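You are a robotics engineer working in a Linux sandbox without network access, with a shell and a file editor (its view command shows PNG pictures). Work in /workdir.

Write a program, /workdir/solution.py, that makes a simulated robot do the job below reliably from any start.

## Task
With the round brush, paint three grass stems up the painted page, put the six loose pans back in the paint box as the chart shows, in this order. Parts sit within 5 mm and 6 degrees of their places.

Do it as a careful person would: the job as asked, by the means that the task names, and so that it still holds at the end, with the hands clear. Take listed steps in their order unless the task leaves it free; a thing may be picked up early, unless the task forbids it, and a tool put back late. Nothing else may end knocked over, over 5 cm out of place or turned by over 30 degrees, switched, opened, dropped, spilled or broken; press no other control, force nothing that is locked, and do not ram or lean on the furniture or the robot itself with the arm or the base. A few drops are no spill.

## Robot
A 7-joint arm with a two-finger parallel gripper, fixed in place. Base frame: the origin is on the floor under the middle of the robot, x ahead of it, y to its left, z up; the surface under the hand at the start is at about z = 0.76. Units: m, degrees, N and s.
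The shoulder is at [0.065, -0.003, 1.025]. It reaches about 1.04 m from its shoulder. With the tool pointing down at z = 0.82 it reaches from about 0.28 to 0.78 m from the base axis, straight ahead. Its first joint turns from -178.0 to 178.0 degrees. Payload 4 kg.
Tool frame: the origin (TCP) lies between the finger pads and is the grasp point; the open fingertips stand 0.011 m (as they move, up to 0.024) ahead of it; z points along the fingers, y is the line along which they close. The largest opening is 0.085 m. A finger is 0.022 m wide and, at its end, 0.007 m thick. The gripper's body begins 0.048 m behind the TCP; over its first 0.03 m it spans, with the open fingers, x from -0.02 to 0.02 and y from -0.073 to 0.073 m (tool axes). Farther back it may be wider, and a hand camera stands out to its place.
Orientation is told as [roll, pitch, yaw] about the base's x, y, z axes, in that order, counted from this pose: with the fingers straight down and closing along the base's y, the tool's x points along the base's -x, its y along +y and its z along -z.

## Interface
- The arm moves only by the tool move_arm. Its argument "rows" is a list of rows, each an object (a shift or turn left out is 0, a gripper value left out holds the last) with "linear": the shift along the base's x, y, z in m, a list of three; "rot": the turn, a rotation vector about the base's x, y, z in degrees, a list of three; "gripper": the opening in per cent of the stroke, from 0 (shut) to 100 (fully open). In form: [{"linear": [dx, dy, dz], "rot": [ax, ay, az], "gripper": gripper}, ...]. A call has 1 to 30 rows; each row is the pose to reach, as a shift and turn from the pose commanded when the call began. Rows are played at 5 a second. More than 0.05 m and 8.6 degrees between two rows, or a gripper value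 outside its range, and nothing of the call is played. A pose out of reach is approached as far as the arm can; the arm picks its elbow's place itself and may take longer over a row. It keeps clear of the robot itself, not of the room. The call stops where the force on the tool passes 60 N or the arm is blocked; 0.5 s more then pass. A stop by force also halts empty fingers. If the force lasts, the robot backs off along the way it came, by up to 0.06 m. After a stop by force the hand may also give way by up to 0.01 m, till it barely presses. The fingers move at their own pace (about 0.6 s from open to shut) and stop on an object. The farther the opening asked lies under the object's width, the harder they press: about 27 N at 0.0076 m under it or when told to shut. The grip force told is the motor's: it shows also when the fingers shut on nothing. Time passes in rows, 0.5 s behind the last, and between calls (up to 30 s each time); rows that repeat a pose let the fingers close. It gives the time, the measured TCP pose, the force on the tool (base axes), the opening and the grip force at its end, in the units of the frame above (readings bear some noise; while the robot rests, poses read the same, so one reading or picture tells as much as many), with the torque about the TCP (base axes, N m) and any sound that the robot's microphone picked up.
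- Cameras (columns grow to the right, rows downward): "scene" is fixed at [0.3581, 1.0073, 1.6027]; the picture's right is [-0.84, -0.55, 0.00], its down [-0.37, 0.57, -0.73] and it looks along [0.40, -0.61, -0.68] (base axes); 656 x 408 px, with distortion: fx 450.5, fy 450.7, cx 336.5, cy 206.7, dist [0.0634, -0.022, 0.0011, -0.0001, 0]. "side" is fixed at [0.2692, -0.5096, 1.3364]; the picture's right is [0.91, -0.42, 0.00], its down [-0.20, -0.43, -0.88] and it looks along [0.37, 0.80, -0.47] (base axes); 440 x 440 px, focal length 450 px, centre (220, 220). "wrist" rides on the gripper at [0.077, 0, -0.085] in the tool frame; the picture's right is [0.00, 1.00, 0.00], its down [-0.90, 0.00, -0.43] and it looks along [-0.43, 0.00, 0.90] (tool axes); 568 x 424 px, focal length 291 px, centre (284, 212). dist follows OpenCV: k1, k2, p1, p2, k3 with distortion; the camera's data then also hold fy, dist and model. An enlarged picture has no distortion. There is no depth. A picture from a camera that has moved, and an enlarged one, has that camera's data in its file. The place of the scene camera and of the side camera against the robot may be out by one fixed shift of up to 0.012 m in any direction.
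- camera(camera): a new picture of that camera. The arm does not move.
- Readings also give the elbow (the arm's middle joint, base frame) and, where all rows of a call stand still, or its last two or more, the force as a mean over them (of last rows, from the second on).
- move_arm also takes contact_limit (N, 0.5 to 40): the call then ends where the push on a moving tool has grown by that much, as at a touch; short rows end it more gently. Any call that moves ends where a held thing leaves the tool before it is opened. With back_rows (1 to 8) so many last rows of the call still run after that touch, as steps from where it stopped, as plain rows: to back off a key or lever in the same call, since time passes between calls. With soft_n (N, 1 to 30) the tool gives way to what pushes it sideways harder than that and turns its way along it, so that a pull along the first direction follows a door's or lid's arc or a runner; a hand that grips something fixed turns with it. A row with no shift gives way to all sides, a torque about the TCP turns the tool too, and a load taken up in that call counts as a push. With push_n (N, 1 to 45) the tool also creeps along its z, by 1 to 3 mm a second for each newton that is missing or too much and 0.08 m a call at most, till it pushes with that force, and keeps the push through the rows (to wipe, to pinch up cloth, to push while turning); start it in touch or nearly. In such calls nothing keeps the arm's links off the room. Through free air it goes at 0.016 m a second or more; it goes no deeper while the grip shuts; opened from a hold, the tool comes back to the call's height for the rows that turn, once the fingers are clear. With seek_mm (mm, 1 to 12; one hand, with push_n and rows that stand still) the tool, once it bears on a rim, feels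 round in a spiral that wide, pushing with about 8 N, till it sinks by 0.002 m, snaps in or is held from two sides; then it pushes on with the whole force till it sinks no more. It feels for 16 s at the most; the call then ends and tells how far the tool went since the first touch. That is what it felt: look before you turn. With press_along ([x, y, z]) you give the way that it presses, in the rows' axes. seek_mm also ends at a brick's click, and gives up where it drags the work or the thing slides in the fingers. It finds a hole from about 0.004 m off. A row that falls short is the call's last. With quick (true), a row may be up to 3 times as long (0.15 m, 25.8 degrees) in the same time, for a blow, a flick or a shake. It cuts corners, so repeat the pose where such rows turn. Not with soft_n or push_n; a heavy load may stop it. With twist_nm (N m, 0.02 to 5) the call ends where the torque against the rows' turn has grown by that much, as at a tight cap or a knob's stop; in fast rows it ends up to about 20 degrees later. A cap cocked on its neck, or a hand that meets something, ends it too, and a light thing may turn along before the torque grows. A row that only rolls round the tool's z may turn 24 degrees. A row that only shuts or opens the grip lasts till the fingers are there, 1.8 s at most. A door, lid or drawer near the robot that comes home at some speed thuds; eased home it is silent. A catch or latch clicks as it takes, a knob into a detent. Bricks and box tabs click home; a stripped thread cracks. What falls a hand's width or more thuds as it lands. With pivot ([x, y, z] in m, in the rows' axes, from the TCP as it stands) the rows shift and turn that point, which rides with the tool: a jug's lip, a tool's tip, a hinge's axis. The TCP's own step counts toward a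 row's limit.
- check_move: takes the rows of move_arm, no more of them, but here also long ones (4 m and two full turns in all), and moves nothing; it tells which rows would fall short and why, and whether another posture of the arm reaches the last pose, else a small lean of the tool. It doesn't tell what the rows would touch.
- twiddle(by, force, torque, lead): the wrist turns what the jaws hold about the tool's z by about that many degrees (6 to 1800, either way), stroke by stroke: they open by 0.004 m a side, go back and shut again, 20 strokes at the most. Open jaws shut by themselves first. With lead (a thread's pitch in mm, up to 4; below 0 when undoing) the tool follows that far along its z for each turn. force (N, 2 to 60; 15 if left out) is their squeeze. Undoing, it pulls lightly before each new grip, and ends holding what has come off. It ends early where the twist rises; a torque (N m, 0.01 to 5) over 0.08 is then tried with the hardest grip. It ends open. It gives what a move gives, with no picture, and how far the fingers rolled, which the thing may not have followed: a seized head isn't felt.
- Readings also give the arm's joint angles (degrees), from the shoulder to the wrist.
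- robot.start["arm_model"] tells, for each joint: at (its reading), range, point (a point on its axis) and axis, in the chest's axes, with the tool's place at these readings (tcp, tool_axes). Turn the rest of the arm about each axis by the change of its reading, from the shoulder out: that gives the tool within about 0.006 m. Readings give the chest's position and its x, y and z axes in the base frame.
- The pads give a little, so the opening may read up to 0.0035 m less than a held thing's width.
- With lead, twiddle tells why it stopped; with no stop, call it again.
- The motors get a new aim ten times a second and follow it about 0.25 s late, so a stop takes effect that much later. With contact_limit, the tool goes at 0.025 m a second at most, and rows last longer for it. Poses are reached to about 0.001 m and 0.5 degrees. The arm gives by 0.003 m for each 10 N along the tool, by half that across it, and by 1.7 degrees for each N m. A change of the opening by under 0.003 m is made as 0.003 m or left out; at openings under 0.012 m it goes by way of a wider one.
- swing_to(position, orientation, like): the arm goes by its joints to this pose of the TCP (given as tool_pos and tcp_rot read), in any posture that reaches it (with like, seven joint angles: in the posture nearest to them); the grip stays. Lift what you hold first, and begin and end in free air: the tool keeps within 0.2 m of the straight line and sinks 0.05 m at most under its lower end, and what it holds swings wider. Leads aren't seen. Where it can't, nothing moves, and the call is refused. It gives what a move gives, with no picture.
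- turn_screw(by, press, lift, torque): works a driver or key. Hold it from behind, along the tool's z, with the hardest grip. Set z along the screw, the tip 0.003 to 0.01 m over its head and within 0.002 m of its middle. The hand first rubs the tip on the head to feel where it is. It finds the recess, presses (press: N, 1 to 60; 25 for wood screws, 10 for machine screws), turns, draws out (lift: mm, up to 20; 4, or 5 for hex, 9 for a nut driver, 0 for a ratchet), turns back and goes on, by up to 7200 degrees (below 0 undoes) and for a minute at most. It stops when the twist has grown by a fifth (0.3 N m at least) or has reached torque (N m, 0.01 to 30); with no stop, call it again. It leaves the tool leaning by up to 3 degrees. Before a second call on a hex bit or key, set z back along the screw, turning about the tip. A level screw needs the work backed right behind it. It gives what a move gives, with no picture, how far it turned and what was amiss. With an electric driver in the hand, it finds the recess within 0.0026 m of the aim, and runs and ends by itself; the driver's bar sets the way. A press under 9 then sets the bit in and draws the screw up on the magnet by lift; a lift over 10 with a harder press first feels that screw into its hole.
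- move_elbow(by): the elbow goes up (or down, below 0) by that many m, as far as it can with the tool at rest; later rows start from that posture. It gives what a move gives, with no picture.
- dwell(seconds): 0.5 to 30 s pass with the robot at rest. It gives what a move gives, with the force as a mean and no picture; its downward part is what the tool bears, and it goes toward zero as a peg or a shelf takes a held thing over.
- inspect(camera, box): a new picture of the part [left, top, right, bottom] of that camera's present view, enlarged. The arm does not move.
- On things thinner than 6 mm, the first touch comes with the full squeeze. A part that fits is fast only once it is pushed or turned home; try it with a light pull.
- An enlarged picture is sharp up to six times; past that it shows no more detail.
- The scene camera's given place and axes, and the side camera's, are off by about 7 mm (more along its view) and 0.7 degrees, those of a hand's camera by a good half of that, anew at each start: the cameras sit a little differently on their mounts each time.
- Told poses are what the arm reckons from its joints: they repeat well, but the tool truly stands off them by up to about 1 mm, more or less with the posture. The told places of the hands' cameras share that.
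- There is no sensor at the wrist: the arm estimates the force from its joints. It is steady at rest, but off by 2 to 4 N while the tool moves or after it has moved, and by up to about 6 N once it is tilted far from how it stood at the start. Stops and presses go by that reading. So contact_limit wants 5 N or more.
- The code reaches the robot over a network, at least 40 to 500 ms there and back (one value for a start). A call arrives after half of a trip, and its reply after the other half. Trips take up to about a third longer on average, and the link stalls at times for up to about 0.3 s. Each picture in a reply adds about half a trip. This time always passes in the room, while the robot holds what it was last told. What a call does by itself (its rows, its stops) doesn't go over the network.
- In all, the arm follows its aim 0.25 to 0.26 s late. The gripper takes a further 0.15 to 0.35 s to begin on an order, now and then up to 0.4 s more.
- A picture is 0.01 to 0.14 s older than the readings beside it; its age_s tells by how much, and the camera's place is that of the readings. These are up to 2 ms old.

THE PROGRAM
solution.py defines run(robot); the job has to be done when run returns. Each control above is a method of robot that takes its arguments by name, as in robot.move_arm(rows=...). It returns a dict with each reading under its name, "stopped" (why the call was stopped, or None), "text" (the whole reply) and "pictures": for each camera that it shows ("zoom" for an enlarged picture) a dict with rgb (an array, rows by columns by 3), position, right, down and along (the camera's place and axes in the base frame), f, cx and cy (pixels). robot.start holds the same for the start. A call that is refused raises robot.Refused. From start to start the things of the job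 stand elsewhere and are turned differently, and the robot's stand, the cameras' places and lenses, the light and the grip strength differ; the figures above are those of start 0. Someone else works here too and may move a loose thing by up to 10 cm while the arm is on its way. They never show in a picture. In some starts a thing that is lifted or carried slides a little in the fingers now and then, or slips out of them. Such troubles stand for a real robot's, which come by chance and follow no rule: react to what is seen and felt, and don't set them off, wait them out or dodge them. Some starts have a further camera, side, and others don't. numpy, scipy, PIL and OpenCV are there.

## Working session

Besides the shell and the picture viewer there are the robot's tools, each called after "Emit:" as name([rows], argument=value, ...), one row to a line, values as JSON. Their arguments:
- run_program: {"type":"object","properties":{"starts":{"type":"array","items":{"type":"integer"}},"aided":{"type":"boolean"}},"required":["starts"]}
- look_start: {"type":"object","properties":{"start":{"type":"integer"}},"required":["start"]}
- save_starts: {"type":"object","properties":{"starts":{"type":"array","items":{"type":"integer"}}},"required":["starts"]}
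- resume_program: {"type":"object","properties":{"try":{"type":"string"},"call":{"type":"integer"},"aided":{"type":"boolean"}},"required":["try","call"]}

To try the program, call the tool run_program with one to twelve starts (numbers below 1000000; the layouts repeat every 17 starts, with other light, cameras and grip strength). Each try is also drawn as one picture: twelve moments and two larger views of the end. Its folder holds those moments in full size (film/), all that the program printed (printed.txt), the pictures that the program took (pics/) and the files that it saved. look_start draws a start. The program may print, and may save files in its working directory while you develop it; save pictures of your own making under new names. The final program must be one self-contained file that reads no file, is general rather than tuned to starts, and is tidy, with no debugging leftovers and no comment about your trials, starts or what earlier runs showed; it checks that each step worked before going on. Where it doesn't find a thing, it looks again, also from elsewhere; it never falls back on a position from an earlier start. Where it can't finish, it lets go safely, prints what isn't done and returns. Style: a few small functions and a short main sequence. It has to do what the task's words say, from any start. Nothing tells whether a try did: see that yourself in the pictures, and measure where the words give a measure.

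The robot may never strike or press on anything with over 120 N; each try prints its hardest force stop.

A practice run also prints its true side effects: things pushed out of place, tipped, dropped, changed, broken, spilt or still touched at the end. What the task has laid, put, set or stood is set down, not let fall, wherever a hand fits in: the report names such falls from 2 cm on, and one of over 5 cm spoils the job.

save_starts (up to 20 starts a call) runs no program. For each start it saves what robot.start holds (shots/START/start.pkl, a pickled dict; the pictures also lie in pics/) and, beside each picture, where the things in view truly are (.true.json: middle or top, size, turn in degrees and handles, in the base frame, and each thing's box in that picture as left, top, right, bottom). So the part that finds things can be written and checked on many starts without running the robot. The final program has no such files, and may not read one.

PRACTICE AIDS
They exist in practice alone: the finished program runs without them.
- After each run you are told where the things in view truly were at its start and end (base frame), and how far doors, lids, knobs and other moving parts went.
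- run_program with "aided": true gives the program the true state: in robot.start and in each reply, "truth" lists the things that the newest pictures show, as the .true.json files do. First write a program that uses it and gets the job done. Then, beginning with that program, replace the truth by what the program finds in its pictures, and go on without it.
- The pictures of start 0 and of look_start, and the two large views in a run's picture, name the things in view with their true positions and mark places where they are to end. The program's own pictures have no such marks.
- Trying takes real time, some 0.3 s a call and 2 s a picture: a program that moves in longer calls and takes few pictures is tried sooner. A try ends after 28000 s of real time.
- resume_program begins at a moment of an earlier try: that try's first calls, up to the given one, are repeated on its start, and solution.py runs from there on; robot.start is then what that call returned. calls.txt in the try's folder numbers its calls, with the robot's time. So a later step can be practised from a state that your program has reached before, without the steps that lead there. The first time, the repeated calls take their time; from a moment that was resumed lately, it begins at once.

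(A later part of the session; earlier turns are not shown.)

View /workdir/v/scenes0.png

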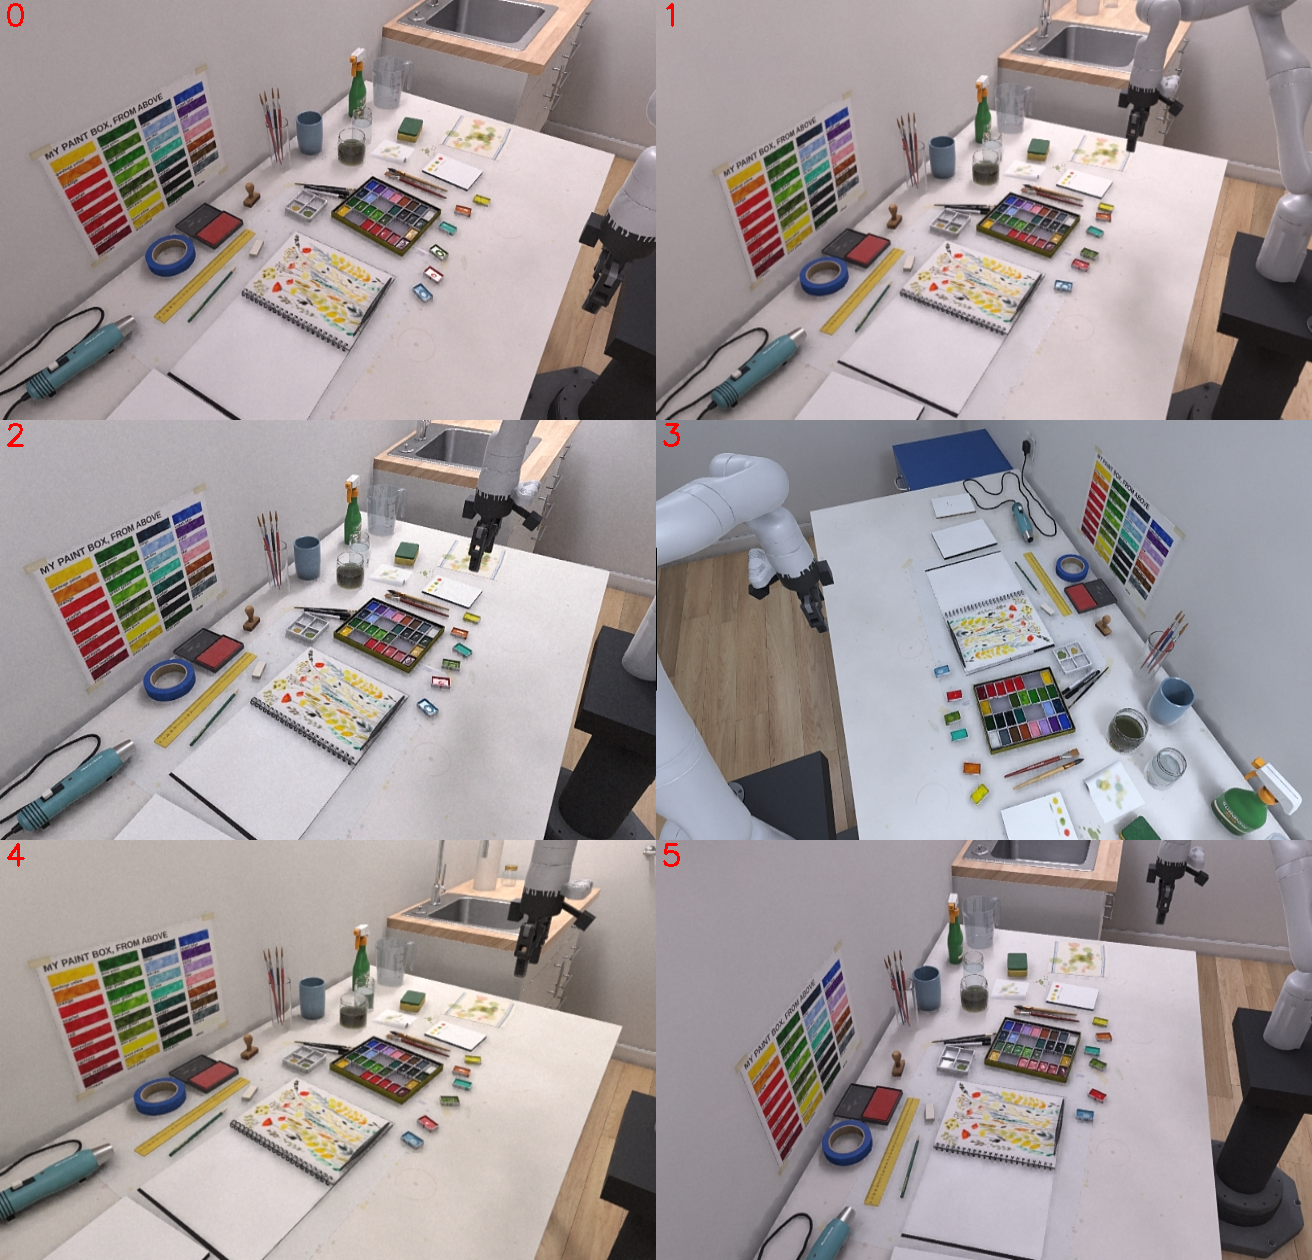

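View /workdir/v/scenes1.png

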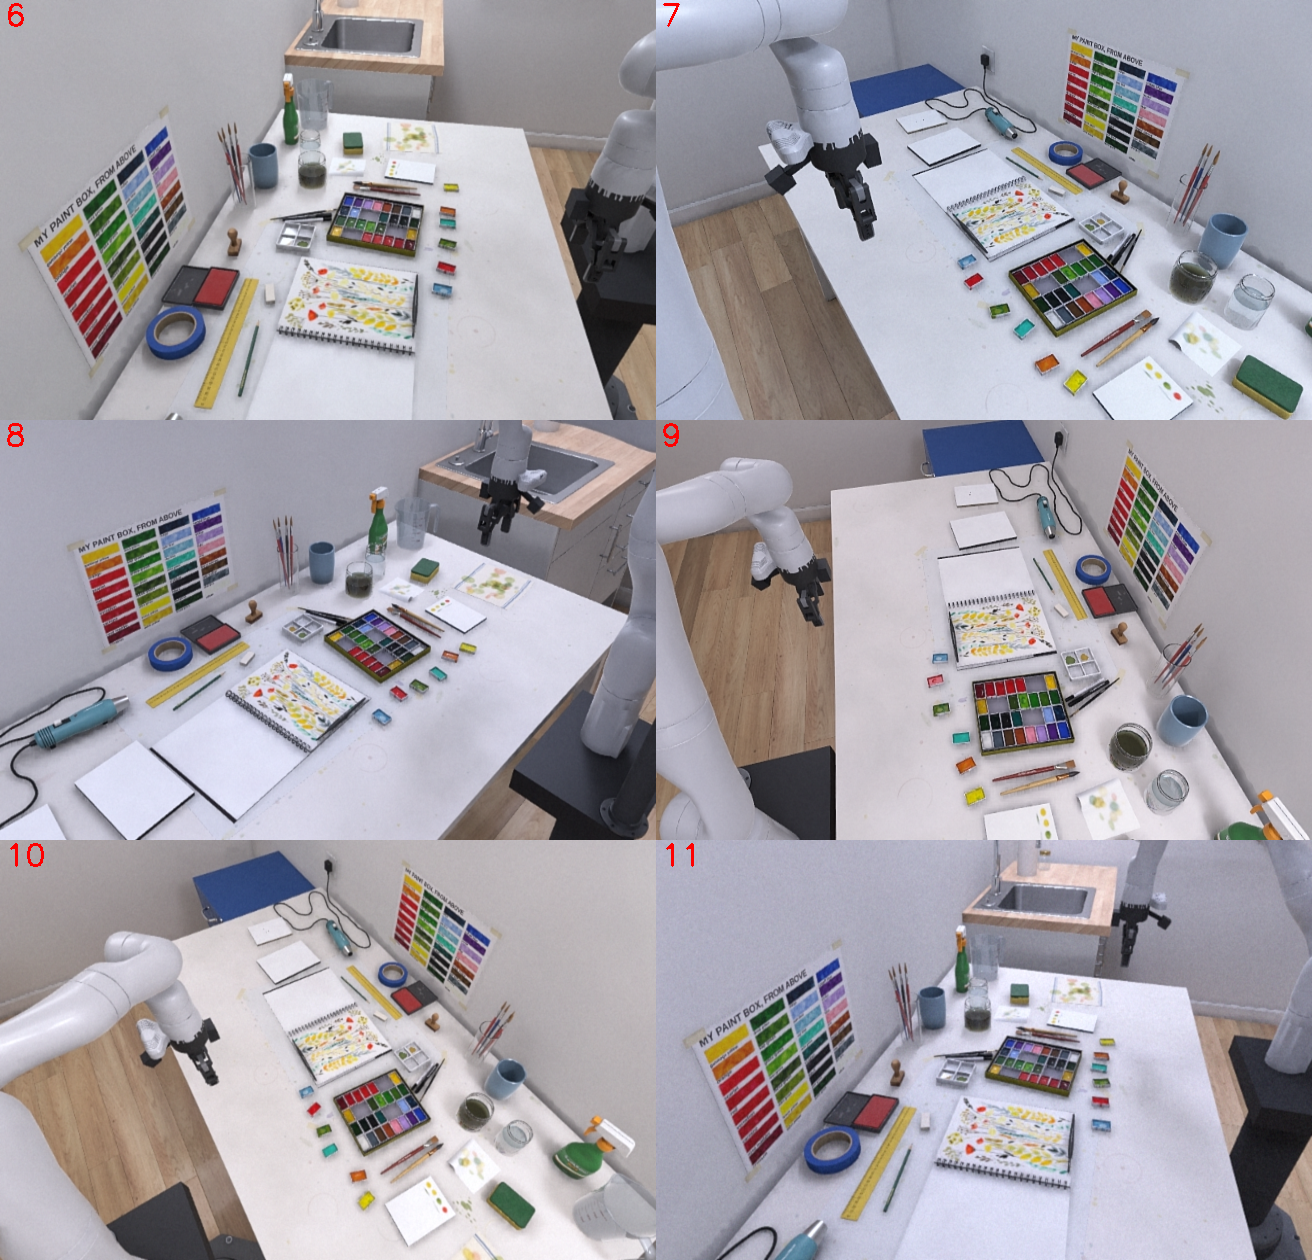

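View /workdir/v/scenes2.png

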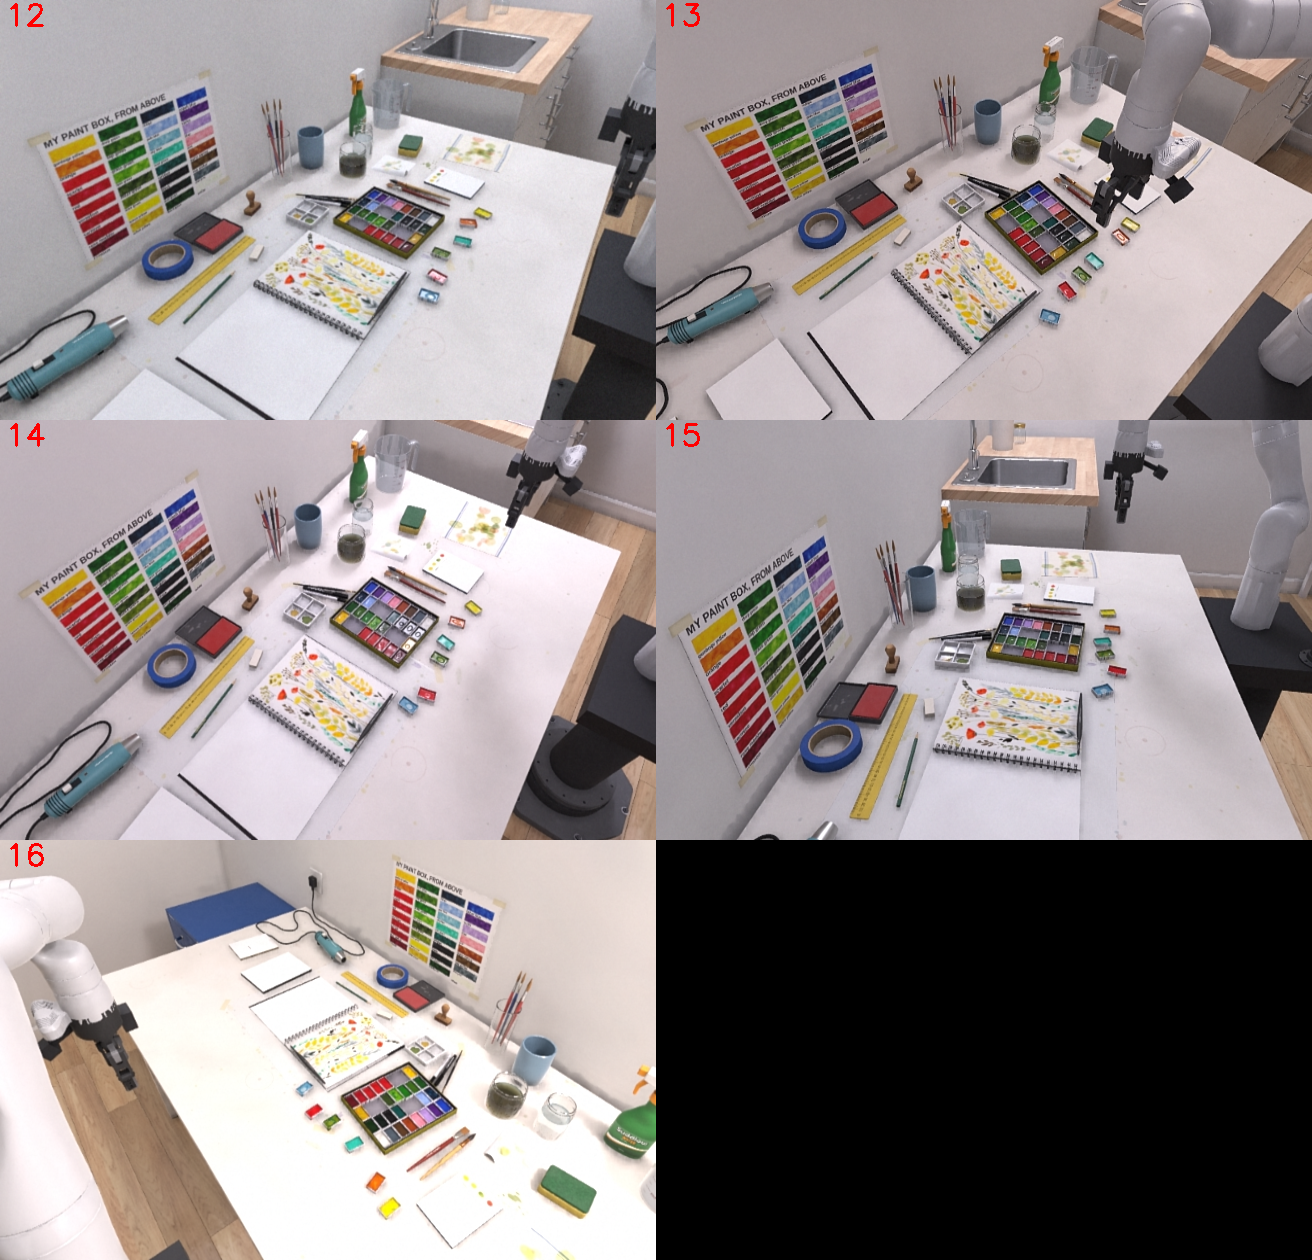

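```bash
cd /workdir; cat > lib.py <<'EOF'
import numpy as np, cv2, pickle
from scipy.spatial.transform import Rotation as Rot
R0 = np.diag([-1., 1., -1.])
def rot_of(rpy): return Rot.from_euler('xyz', rpy, degrees=True).as_matrix() @ R0
def rpy_of(R): return Rot.from_matrix(R @ R0.T).as_euler('xyz', degrees=True)
class Arm:
    def __init__(s, robot):
        s.r = robot; s.last = robot.start
        s.p = np.array(robot.start['tool_pos'], float); s.R = rot_of(robot.start['tcp_rot'])
    def go(s, p, R=None, grip=None, step=0.04, **kw):
        p = np.array(p, float); R = s.R if R is None else R
        while True:
            d = p - s.p; rv = Rot.from_matrix(R @ s.R.T).as_rotvec(degrees=True)
            n = int(max(1, np.ceil(np.linalg.norm(d)/step), np.ceil(np.linalg.norm(rv)/8)))
            m = min(n, 29)
            rows = [dict(linear=list(d*(i+1)/n), rot=list(rv*(i+1)/n)) for i in range(m)]
            if grip is not None:
                for r in rows: r['gripper'] = grip
            s.last = s.r.move_arm(rows=rows, **kw)
            s.p = s.p + d*m/n; s.R = Rot.from_rotvec(rv*m/n, degrees=True).as_matrix() @ s.R
            if s.last['stopped']:
                print('stopped', s.last['stopped'])
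                s.p = np.array(s.last['tool_pos']); s.R = rot_of(s.last['tcp_rot']); break
            if m == n: break
        return s.last
EOF
cat > ex1.py <<'EOF'
def run(robot):
    a = Arm(robot)
    out = {}
    def snap(name, r):
        out[name] = r
        print(name, r['text'])
    snap('chart', robot.inspect(camera='scene', box=[30, 55, 240, 265]))
    snap('chart_side', robot.inspect(camera='side', box=[305, 45, 435, 185]))
    snap('m', a.go([0.62, 0.2, 0.95], rot_of([0, 0, 0])))
    snap('box', robot.camera(camera='wrist'))
    snap('m', a.go([0.64, 0.19, 0.98], rot_of([0, 25.5, 0])))
    snap('box2', robot.camera(camera='wrist'))
    snap('box2z', robot.inspect(camera='wrist', box=[164, 92, 404, 332]))
    snap('m', a.go([0.60, 0.45, 0.98], rot_of([0, 25.5, 0])))
    snap('page', robot.camera(camera='wrist'))
    snap('m', a.go([0.60, 0.45, 0.9], rot_of([0, 0, 0])))
    snap('page2', robot.camera(camera='wrist'))
    snap('m', a.go([0.75, 0.3, 1.0], rot_of([0, -60, 0])))
    snap('chartw', robot.camera(camera='wrist'))
    pickle.dump(out, open('ex1.pkl', 'wb'))
EOF
cat lib.py ex1.py > solution.py
```

```text
(no output)
```

Emit:
run_program(starts=[0], aided=true)

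```text
start 0: the program ran to its end; ended at 13 s after 13 calls; force stops 0; side effects: none; picture: runs/002_start0/film.png
truly, at the start (base frame, m): round brush middle [0.621, 0.456, 0.775], turned 92.0 degrees; painted page middle [0.759, 0.466, 0.769], turned to -0.0 degrees (shut 0.0, open 180.0); orange paint pan middle [0.573, 0.05, 0.765], turned 12.0 degrees; scarlet paint pan middle [0.548, 0.296, 0.765], turned -12.0 degrees; olive green paint pan middle [0.566, 0.225, 0.765], turned -17.0 degrees; lemon yellow paint pan middle [0.545, -0.017, 0.765], turned 3.0 degrees; sky blue paint pan middle [0.547, 0.358, 0.765], turned -24.0 degrees; mint green paint pan middle [0.581, 0.135, 0.765], turned -4.0 degrees
truly, at the end (base frame, m): round brush middle [0.621, 0.456, 0.775], turned 92.0 degrees; painted page middle [0.759, 0.466, 0.769], turned to -0.0 degrees (shut 0.0, open 180.0); orange paint pan middle [0.573, 0.05, 0.765], turned 12.0 degrees; scarlet paint pan middle [0.548, 0.296, 0.765], turned -12.0 degrees; olive green paint pan middle [0.566, 0.225, 0.765], turned -17.0 degrees; lemon yellow paint pan middle [0.545, -0.017, 0.765], turned 3.0 degrees; sky blue paint pan middle [0.547, 0.358, 0.765], turned -24.0 degrees; mint green paint pan middle [0.581, 0.135, 0.765], turned -4.0 degrees; lilac paint pan middle [0.776, 0.106, 0.768], turned -95.0 degrees; violet paint pan middle [0.803, 0.105, 0.768], turned -95.0 degrees; pink paint pan middle [0.748, 0.11, 0.768], turned -95.0 degrees; cobalt blue paint pan middle [0.83, 0.102, 0.768], turned -95.0 degrees; burnt sienna paint pan middle [0.721, 0.112, 0.768], turned -95.0 degrees; flat wash brush middle [0.73, 0.025, 0.766], turned -2.0 degrees; pale blue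 paint pan middle [0.807, 0.149, 0.768], turned -95.0 degrees; raw umber paint pan middle [0.694, 0.115, 0.768], turned -95.0 degrees
truly, parts that move: painted page turns from 0 (shut) to 180 (open) degrees: -0 at the start, -0 to -0 on the way, -0 at the end
es; it has an f, cx and cy of its own
m t: 3.3
tool_pos: [0.6208, 0.1993, 0.9498]
tcp_rot: [0.2, 0.2, 0.1]
force: [-0.9, -2.2, 0.1]
wrist_torque: [0.33, 0.0, 0.17]
finger_gap: 0.0852
grip_force: 0.1
joint angles: [21.1, 43.4, 3.9, 59.6, -3.0, 77.2, 162.5]
elbow: [0.3321, 0.0991, 1.3298]
joints allow a turn about the tool's z of: [360.0, -20.0]
chest position: [-0.0001, -0.0, 1.0248]
chest axes: [[1.0, 0.0, 0.0], [0.0, 1.0, 0.0], [0.0, 0.0, 1.0]]
box taken
m t: 5.2
tool_pos: [0.6328, 0.1932, 0.9696]
tcp_rot: [0.1, 16.8, 0.2]
force: [-1.6, -1.2, -0.4]
wrist_torque: [0.27, -0.03, 0.11]
finger_gap: 0.0852
grip_force: 0.1
joint angles: [16.1, 65.1, -0.4, 13.2, -4.9, 117.7, 162.2]
elbow: [0.4281, 0.1009, 1.202]
out of reach, approached as far as the arm can: row 3 (row 3: joint 6 at its end (1 is at the shoulder); short by 0.004 m and 2.0 degrees)
joints allow a turn about the tool's z of: [340.0, -10.0]
chest position: [-0.0001, -0.0, 1.0248]
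chest axes: [[1.0, 0.0, 0.0], [0.0, 1.0, 0.0], [0.0, 0.0, 1.0]]
box2 taken
box2z 1.77 times; it has an f, cx and cy of its own
m t: 6.9
tool_pos: [0.6244, 0.2297, 0.9694]
tcp_rot: [0.3, 16.3, 0.0]
force: [0.0, -2.2, -0.8]
wrist_torque: [0.46, 0.12, -0.11]
finger_gap: 0.0852
grip_force: 0.1
joint angles: [18.5, 65.8, -7.2, 11.9, 0.2, 117.5, 157.7]
elbow: [0.4251, 0.117, 1.198]
out of reach, approached as far as the arm can: row 2 (row 2: joint 6 at its end (1 is at the shoulder); short by 0.038 m and 0.0 degrees)
joints allow a turn about the tool's z of: [330.0, -20.0]
chest position: [-0.0001, -0.0, 1.0248]
chest axes: [[1.0, 0.0, 0.0], [0.0, 1.0, 0.0], [0.0, 0.0, 1.0]]
page taken
m t: 9.0
tool_pos: [0.6247, 0.2291, 0.8885]
tcp_rot: [0.3, -9.2, -0.1]
force: [0.3, -2.3, -0.3]
wrist_torque: [0.49, 0.21, 0.17]
finger_gap: 0.0852
grip_force: 0.0
joint angles: [15.9, 43.4, -14.7, 74.2, 16.7, 55.9, 145.5]
elbow: [0.338, 0.0739, 1.3321]
joints allow a turn about the tool's z of: [360.0, -50.0]
chest position: [-0.0001, -0.0, 1.0248]
chest axes: [[1.0, 0.0, 0.0], [0.0, 1.0, 0.0], [0.0, 0.0, 1.0]]
page2 taken
m t: 12.5
tool_pos: [0.775, 0.0799, 0.9881]
tcp_rot: [-0.4, -69.2, 0.6]
force: [0.8, -4.4, 2.1]
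wrist_torque: [0.63, 0.63, 0.5]
finger_gap: 0.0852
grip_force: 0.1
joint angles: [42.3, 46.1, 49.5, 109.5, 15.4, -35.4, 135.2]
elbow: [0.2921, 0.201, 1.313]
joints allow a turn about the tool's z of: [360.0, -170.0]
chest position: [-0.0001, -0.0, 1.0248]
chest axes: [[1.0, 0.0, 0.0], [0.0, 1.0, 0.0], [0.0, 0.0, 1.0]]
chartw taken
```

```bash
cd /workdir; ls -R runs/002_start0 | head -60; cat runs/002_start0/calls.txt; head -30 runs/002_start0/printed.txt
```

```text
runs/002_start0:
calls.txt
ex1.pkl
film
film.png
pics
printed.txt
solution.py

runs/002_start0/film:
00_0s.png
01_0s.png
02_5s.png
03_5s.png
04_5s.png
05_5s.png
06_13s.png
07_13s.png
08_13s.png
09_13s.png
10_13s.png
11_13s.png

runs/002_start0/pics:
000_scene.json
000_scene.png
000_side.json
000_side.png
000_wrist.json
000_wrist.png
001_zoom.json
001_zoom.png
002_zoom.json
002_zoom.png
004_wrist.json
004_wrist.png
007_wrist.json
007_wrist.png
008_zoom.json
008_zoom.png
010_wrist.json
010_wrist.png
012_wrist.json
012_wrist.png
015_wrist.json
015_wrist.png
1 0.1 s inspect
2 0.4 s inspect
3 3.3 s move_arm
4 3.5 s camera
5 5.2 s move_arm
6 5.4 s camera
7 5.6 s inspect
8 6.9 s move_arm
9 7.0 s camera
10 9.0 s move_arm
11 9.2 s camera
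12 12.5 s move_arm
13 12.7 s camera
chart 1.98 times; it has an f, cx and cy of its own
chart_side 3.14 times; it has an f, cx and cy of its own
m t: 3.3
tool_pos: [0.6208, 0.1993, 0.9498]
tcp_rot: [0.2, 0.2, 0.1]
force: [-0.9, -2.2, 0.1]
wrist_torque: [0.33, 0.0, 0.17]
finger_gap: 0.0852
grip_force: 0.1
joint angles: [21.1, 43.4, 3.9, 59.6, -3.0, 77.2, 162.5]
elbow: [0.3321, 0.0991, 1.3298]
joints allow a turn about the tool's z of: [360.0, -20.0]
chest position: [-0.0001, -0.0, 1.0248]
chest axes: [[1.0, 0.0, 0.0], [0.0, 1.0, 0.0], [0.0, 0.0, 1.0]]
box taken
m t: 5.2
tool_pos: [0.6328, 0.1932, 0.9696]
tcp_rot: [0.1, 16.8, 0.2]
force: [-1.6, -1.2, -0.4]
wrist_torque: [0.27, -0.03, 0.11]
finger_gap: 0.0852
grip_force: 0.1
joint angles: [16.1, 65.1, -0.4, 13.2, -4.9, 117.7, 162.2]
elbow: [0.4281, 0.1009, 1.202]
out of reach, approached as far as the arm can: row 3 (row 3: joint 6 at its end (1 is at the shoulder); short by 0.004 m and 2.0 degrees)
joints allow a turn about the tool's z of: [340.0, -10.0]
chest position: [-0.0001, -0.0, 1.0248]
chest axes: [[1.0, 0.0, 0.0], [0.0, 1.0, 0.0], [0.0, 0.0, 1.0]]
box2 taken
box2z 1.77 times; it has an f, cx and cy of its own
```

View /workdir/runs/002_start0/film.png

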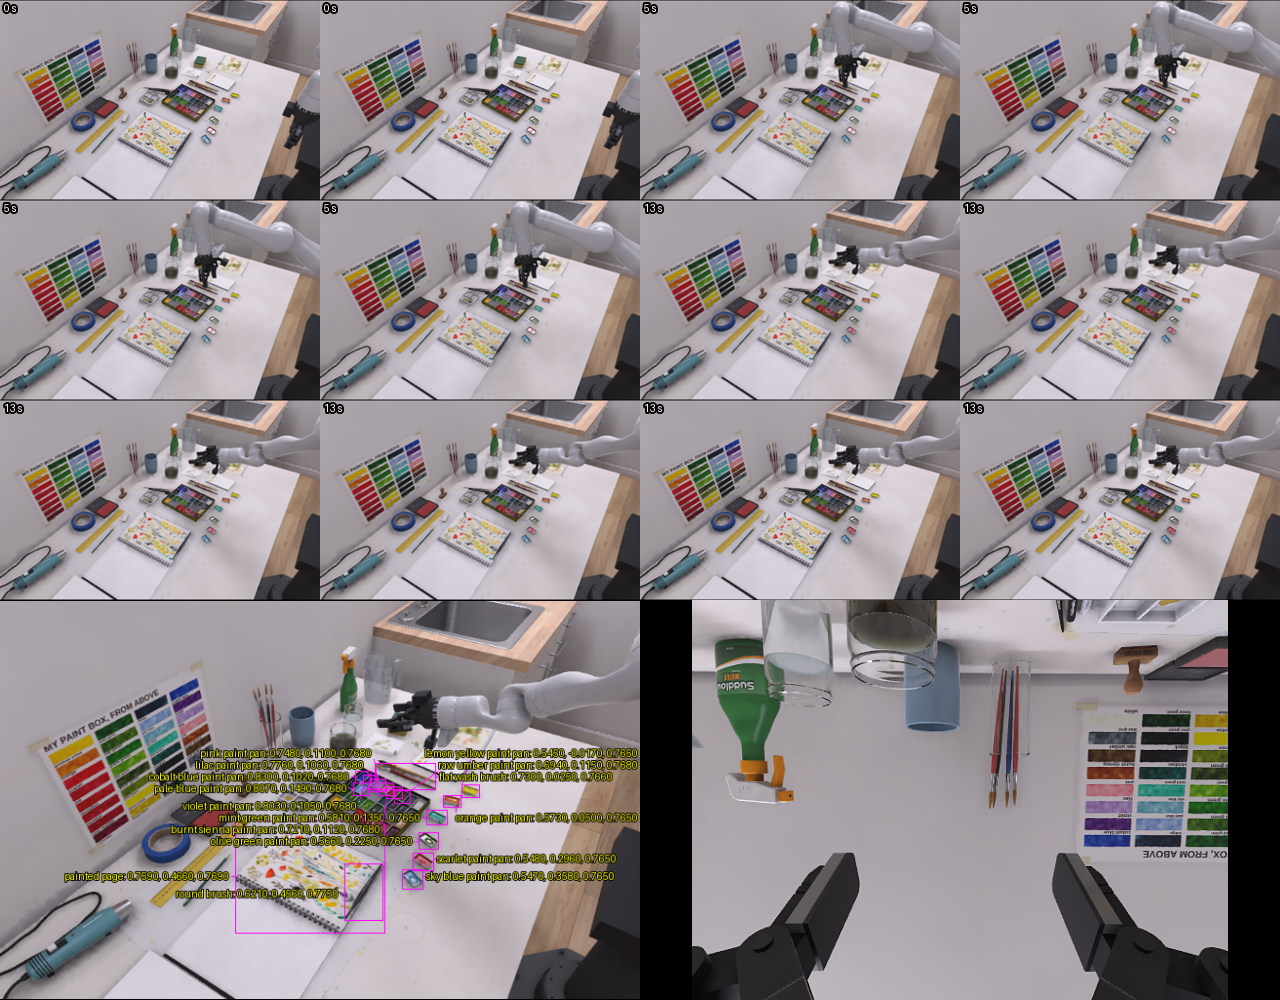

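```bash
cd /workdir; python -c "
import cv2,numpy as np
P='runs/002_start0/pics/'
a=[cv2.imread(P+n+'.png') for n in ['001_zoom','002_zoom','004_wrist','007_wrist','008_zoom','012_wrist']]
print([x.shape for x in a])
def pad(x):
    o=np.zeros((450,600,3),np.uint8); o[:x.shape[0],:x.shape[1]]=x; return o
a=[pad(x) for x in a]
cv2.imwrite('v/a.png',np.vstack([np.hstack(a[0:2]),np.hstack(a[2:4]),np.hstack(a[4:6])]))
"; cat runs/002_start0/pics/008_zoom.json
```

```text
[(412, 656, 3), (440, 440, 3), (424, 568, 3), (424, 568, 3), (424, 568, 3), (424, 568, 3)]
{"position": [0.5844, 0.192, 1.0717], "right": [-0.0015, 1.0, 0.0016], "down": [0.9885, 0.0012, 0.1518], "along": [0.1518, 0.0018, -0.9885], "f": 514.8, "cx": 284.0, "cy": 212.0, "age_s": 0.047}Traceback (most recent call last):
  File "<string>", line 8, in <module>
    a=[pad(x) for x in a]
       ~~~^^^
  File "<string>", line 7, in pad
    o=np.zeros((450,600,3),np.uint8); o[:x.shape[0],:x.shape[1]]=x; return o
                                      ~^^^^^^^^^^^^^^^^^^^^^^^^^
ValueError: could not broadcast input array from shape (412,656,3) into shape (412,600,3)
```

View /workdir/v/a.png

```text
The path /workdir/v/a.png does not exist. Please provide a valid path.
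```

```bash
cd /workdir; cat > mont.py <<'EOF'
import cv2, numpy as np, sys
def montage(ims, cols, out, labels=None):
    h = max(x.shape[0] for x in ims); w = max(x.shape[1] for x in ims)
    rows = -(-len(ims)//cols)
    o = np.zeros((rows*h, cols*w, 3), np.uint8)
    for i, x in enumerate(ims):
        if x.ndim == 2: x = cv2.cvtColor(x, cv2.COLOR_GRAY2BGR)
        r, c = divmod(i, cols)
        o[r*h:r*h+x.shape[0], c*w:c*w+x.shape[1]] = x
        if labels: cv2.putText(o, str(labels[i]), (c*w+4, r*h+16), 0, 0.55, (0, 0, 255), 2)
    cv2.imwrite(out, o)
if __name__ == '__main__':
    cols = int(sys.argv[1]); sc = float(sys.argv[2]); fs = sys.argv[3:]
    ims = [cv2.resize(cv2.imread(f), None, fx=sc, fy=sc, interpolation=cv2.INTER_AREA if sc < 1 else cv2.INTER_CUBIC) for f in fs]
    montage(ims, cols, '/workdir/v/a.png', [f.split('/')[-1][:-4] for f in fs])
EOF
P=runs/002_start0/pics; python mont.py 2 1 $P/001_zoom.png $P/002_zoom.png $P/004_wrist.png $P/007_wrist.png $P/008_zoom.png $P/012_wrist.png
```

```text
(no output)
```

View /workdir/v/a.png

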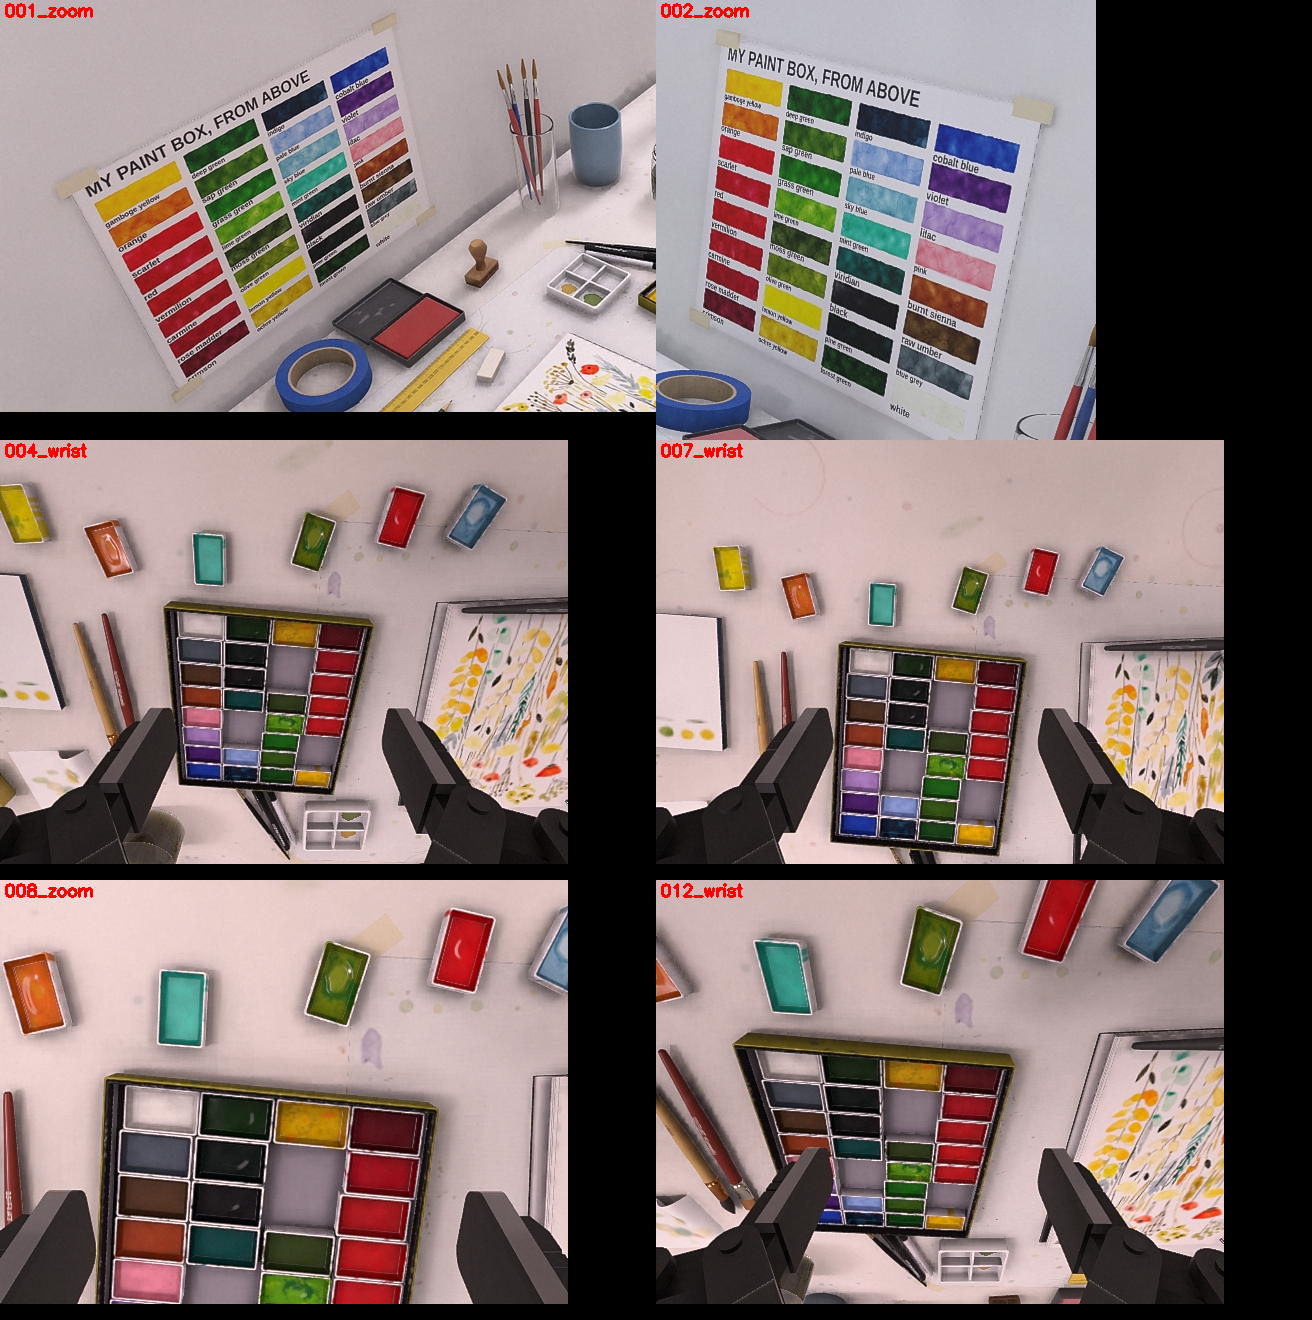

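```bash
cd /workdir; cat > lib.py <<'EOF'
import numpy as np, cv2, pickle
from scipy.spatial.transform import Rotation as Rot
R0 = np.diag([-1., 1., -1.])
def rot_of(rpy): return Rot.from_euler('xyz', rpy, degrees=True).as_matrix() @ R0
def rpy_of(R): return Rot.from_matrix(R @ R0.T).as_euler('xyz', degrees=True)
def rv(v): return Rot.from_rotvec(v, degrees=True).as_matrix()
class Arm:
    def __init__(s, robot):
        s.r = robot; s.last = robot.start; s.out = {}
        s.sync()
    def sync(s):
        s.p = np.array(s.last['tool_pos'], float); s.R = rot_of(s.last['tcp_rot'])
    def go(s, p, R=None, grip=None, step=0.04, hold=0, **kw):
        p = np.array(p, float); R = s.R if R is None else R
        while True:
            d = p - s.p; w = Rot.from_matrix(R @ s.R.T).as_rotvec(degrees=True)
            n = int(max(1, np.ceil(np.linalg.norm(d)/step), np.ceil(np.linalg.norm(w)/8)))
            m = min(n, 30-hold)
            rows = [dict(linear=list(d*(i+1)/n), rot=list(w*(i+1)/n)) for i in range(m)]
            rows += [dict(rows[-1]) for _ in range(hold)]
            if grip is not None:
                for r in rows: r['gripper'] = grip
            s.last = s.r.move_arm(rows=rows, **kw)
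            s.p = s.p + d*m/n; s.R = rv(w*m/n) @ s.R
            if s.last['stopped'] or 'out of reach' in s.last['text']:
                print('stopped', s.last['stopped'], [l for l in s.last['text'].split('\n') if 'reach' in l])
                s.sync(); break
            if m == n: break
        L = s.last
        print('go', np.round(p, 4), np.round(rpy_of(R), 1), '->', L['tool_pos'], L['tcp_rot'], 'F', L['force'], 'gap', L['finger_gap'], L['grip_force'], 'q', L['joint angles'], 't', L['t'])
        return s.last
    def snap(s, name, box=None, cam='wrist'):
        r = s.r.camera(camera=cam) if box is None else s.r.inspect(camera=cam, box=box)
        pic = dict(list(r['pictures'].values())[0]); pic['tool_pos'] = s.last['tool_pos']; pic['tcp_rot'] = s.last['tcp_rot']; pic['gap'] = s.last['finger_gap']; pic['truth'] = r.get('truth')
        s.out[name] = pic
        cv2.imwrite('my_' + name + '.png', pic['rgb'][:, :, ::-1])
        return pic
    def save(s): pickle.dump(s.out, open('out.pkl', 'wb'))
def proj(pic, P):
    d = np.asarray(P, float) - pic['position']
    z = d @ pic['along']
    return np.stack([pic['cx'] + pic['f']*(d @ pic['right'])/z, pic['cy'] + pic['f']*(d @ pic['down'])/z], -1)
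def zoombox(pic, P, half):
    u, v = proj(pic, P)
    return [int(max(0, u-half*1.34)), int(max(0, v-half)), int(min(568, u+half*1.34)), int(min(424, v+half))]
EOF
cat > ex2.py <<'EOF'
def run(robot):
    a = Arm(robot)
    a.go([0.55, 0.45, 0.92], rot_of([0, 0, 0]))
    w = a.snap('brush')
    a.snap('brush_a', zoombox(w, [0.623, 0.39, 0.775], 45))
    a.snap('brush_b', zoombox(w, [0.619, 0.52, 0.775], 45))
    a.go([0.62, 0.46, 0.95], rot_of([0, -15, 0]))
    w = a.snap('page')
    a.go([0.70, 0.18, 0.86], rot_of([0, 0, -5]))
    w = a.snap('box')
    a.snap('gap1', zoombox(w, [0.689, 0.205, 0.77], 60))
    a.snap('gap2', zoombox(w, [0.766, 0.153, 0.77], 50))
    a.snap('corner', zoombox(w, [0.64, 0.11, 0.77], 60))
    a.go([0.56, 0.135, 0.80], rot_of([0, 0, 0]), grip=40, hold=2)
    w = a.snap('pan')
    a.snap('panz', zoombox(w, [0.581, 0.135, 0.765], 60))
    for d in [0.001, 0.0005, -0.0005, -0.001, 0.0, 0.002]:
        a.go([0.56+d, 0.135+d, 0.80+d])
    a.go([0.56, 0.135, 0.80], grip=0, hold=2)
    w = a.snap('shut')
    a.go([0.48, 0.135, 0.80], grip=0)
    for g in [0, 20, 32, 40, 52, 60, 100]:
        a.go([0.48, 0.135, 0.795], grip=g, hold=2)
        r = a.go([0.48, 0.135, 0.76], contact_limit=6, step=0.002)
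        print(r['text'])
    a.go([0.48, 0.135, 0.85])
    a.save()
EOF
cat lib.py ex2.py > solution.py
```

```text
(no output)
```

Emit:
run_program(starts=[0], aided=true)

```text
start 0: the program ran to its end; ended at 46 s after 38 calls; force stops 0; side effects: none; picture: runs/003_start0/film.png
truly, at the start (base frame, m): round brush middle [0.621, 0.456, 0.775], turned 92.0 degrees; painted page middle [0.759, 0.466, 0.769], turned to -0.0 degrees (shut 0.0, open 180.0); orange paint pan middle [0.573, 0.05, 0.765], turned 12.0 degrees; scarlet paint pan middle [0.548, 0.296, 0.765], turned -12.0 degrees; olive green paint pan middle [0.566, 0.225, 0.765], turned -17.0 degrees; lemon yellow paint pan middle [0.545, -0.017, 0.765], turned 3.0 degrees; sky blue paint pan middle [0.547, 0.358, 0.765], turned -24.0 degrees; mint green paint pan middle [0.581, 0.135, 0.765], turned -4.0 degrees
truly, at the end (base frame, m): round brush middle [0.621, 0.456, 0.775], turned 92.0 degrees; painted page middle [0.759, 0.466, 0.769], turned to -0.0 degrees (shut 0.0, open 180.0); orange paint pan middle [0.573, 0.05, 0.765], turned 12.0 degrees; scarlet paint pan middle [0.548, 0.296, 0.765], turned -12.0 degrees; olive green paint pan middle [0.566, 0.225, 0.765], turned -17.0 degrees; lemon yellow paint pan middle [0.545, -0.017, 0.765], turned 3.0 degrees; sky blue paint pan middle [0.547, 0.358, 0.765], turned -24.0 degrees; mint green paint pan middle [0.514, 0.172, 0.765], turned -1.0 degrees; white paint pan middle [0.64, 0.122, 0.768], turned -95.0 degrees; forest green paint pan middle [0.644, 0.166, 0.768], turned -95.0 degrees; ochre yellow paint pan middle [0.648, 0.211, 0.768], turned -95.0 degrees; blue grey paint pan middle [0.667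, 0.117, 0.768], turned -95.0 degrees; pine green paint pan middle [0.671, 0.162, 0.768], turned -95.0 degrees; crimson paint pan middle [0.652, 0.255, 0.768], turned -95.0 degrees; raw umber paint pan middle [0.694, 0.115, 0.768], turned -95.0 degrees; black paint pan middle [0.698, 0.16, 0.768], turned -95.0 degrees
truly, parts that move: painted page turns from 0 (shut) to 180 (open) degrees: -0 at the start, -0 to -0 on the way, -0 at the end; sketchbook cover turns from 0 (shut) to 180 (open) degrees: 180 at the start, 180 to 180 on the way, 180 at the end
, 0.0], [0.0, 1.0, 0.0], [0.0, 0.0, 1.0]]
stopped in row 8: the force on the tool changed by as much as was asked; the commanded pose now lies on the row's line, as far along as the tool got
go [0.48  0.135 0.795] [ 0.   0.1 -0.1] -> [0.4807, 0.1351, 0.7951] [0.0, 0.1, -0.1] F [-0.2, -1.6, -0.2] gap 0.0508 0.1 q [11.4, 38.2, -9.1, 105.9, 9.4, 36.7, 153.7] t 37.2
stopped stopped in row 10: the force on the tool changed by as much as was asked; the commanded pose now lies on the row's line, as far along as the tool got []
go [0.48  0.135 0.76 ] [ 0.   0.1 -0.1] -> [0.481, 0.1349, 0.7805] [0.0, 0.1, -0.1] F [0.7, -3.7, 1.6] gap 0.0508 0.7 q [11.5, 39.9, -9.0, 106.4, 10.0, 34.6, 153.2] t 39.8
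t: 39.8
tool_pos: [0.481, 0.1349, 0.7805]
tcp_rot: [0.0, 0.1, -0.1]
force: [0.7, -3.7, 1.6]
wrist_torque: [0.48, 0.43, -0.03]
finger_gap: 0.0508
grip_force: 0.7
joint angles: [11.5, 39.9, -9.0, 106.4, 10.0, 34.6, 153.2]
elbow: [0.3249, 0.0479, 1.348]
joints allow a turn about the tool's z of: [360.0, -70.0]
chest position: [-0.0001, -0.0, 1.0248]
chest axes: [[1.0, 0.0, 0.0], [0.0, 1.0, 0.0], [0.0, 0.0, 1.0]]
stopped in row 10: the force on the tool changed by as much as was asked; the commanded pose now lies on the row's line, as far along as the tool got
go [0.48  0.135 0.795] [ 0.   0.1 -0.1] -> [0.4796, 0.1348, 0.7948] [0.0, 0.1, -0.1] F [1.2, -1.3, 0.3] gap 0.0848 0.1 q [11.1, 38.2, -9.6, 106.2, 9.8, 36.6, 153.3] t 41.1
stopped stopped in row 15: the force on the tool changed by as much as was asked; the commanded pose now lies on the row's line, as far along as the tool got []
go [0.48  0.135 0.76 ] [ 0.   0.1 -0.1] -> [0.4795, 0.1352, 0.7708] [0.0, 0.1, -0.1] F [0.4, -2.1, 3.7] gap 0.0852 0.8 q [11.4, 41.0, -9.1, 106.9, 10.9, 33.1, 152.4] t 44.7
t: 44.7
tool_pos: [0.4795, 0.1352, 0.7708]
tcp_rot: [0.0, 0.1, -0.1]
force: [0.4, -2.1, 3.7]
wrist_torque: [0.29, 0.27, -0.01]
finger_gap: 0.0852
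grip_force: 0.8
joint angles: [11.4, 41.0, -9.1, 106.9, 10.9, 33.1, 152.4]
elbow: [0.331, 0.049, 1.343]
joints allow a turn about the tool's z of: [360.0, -70.0]
chest position: [-0.0001, -0.0, 1.0248]
chest axes: [[1.0, 0.0, 0.0], [0.0, 1.0, 0.0], [0.0, 0.0, 1.0]]
stopped in row 15: the force on the tool changed by as much as was asked; the commanded pose now lies on the row's line, as far along as the tool got
go [0.48  0.135 0.85 ] [ 0.   0.1 -0.1] -> [0.4802, 0.1346, 0.85] [0.1, -0.1, -0.1] F [0.8, -2.1, 0.0] gap 0.0848 0.1 q [8.9, 32.4, -12.6, 103.5, 9.4, 45.0, 153.6] t 45.8
```

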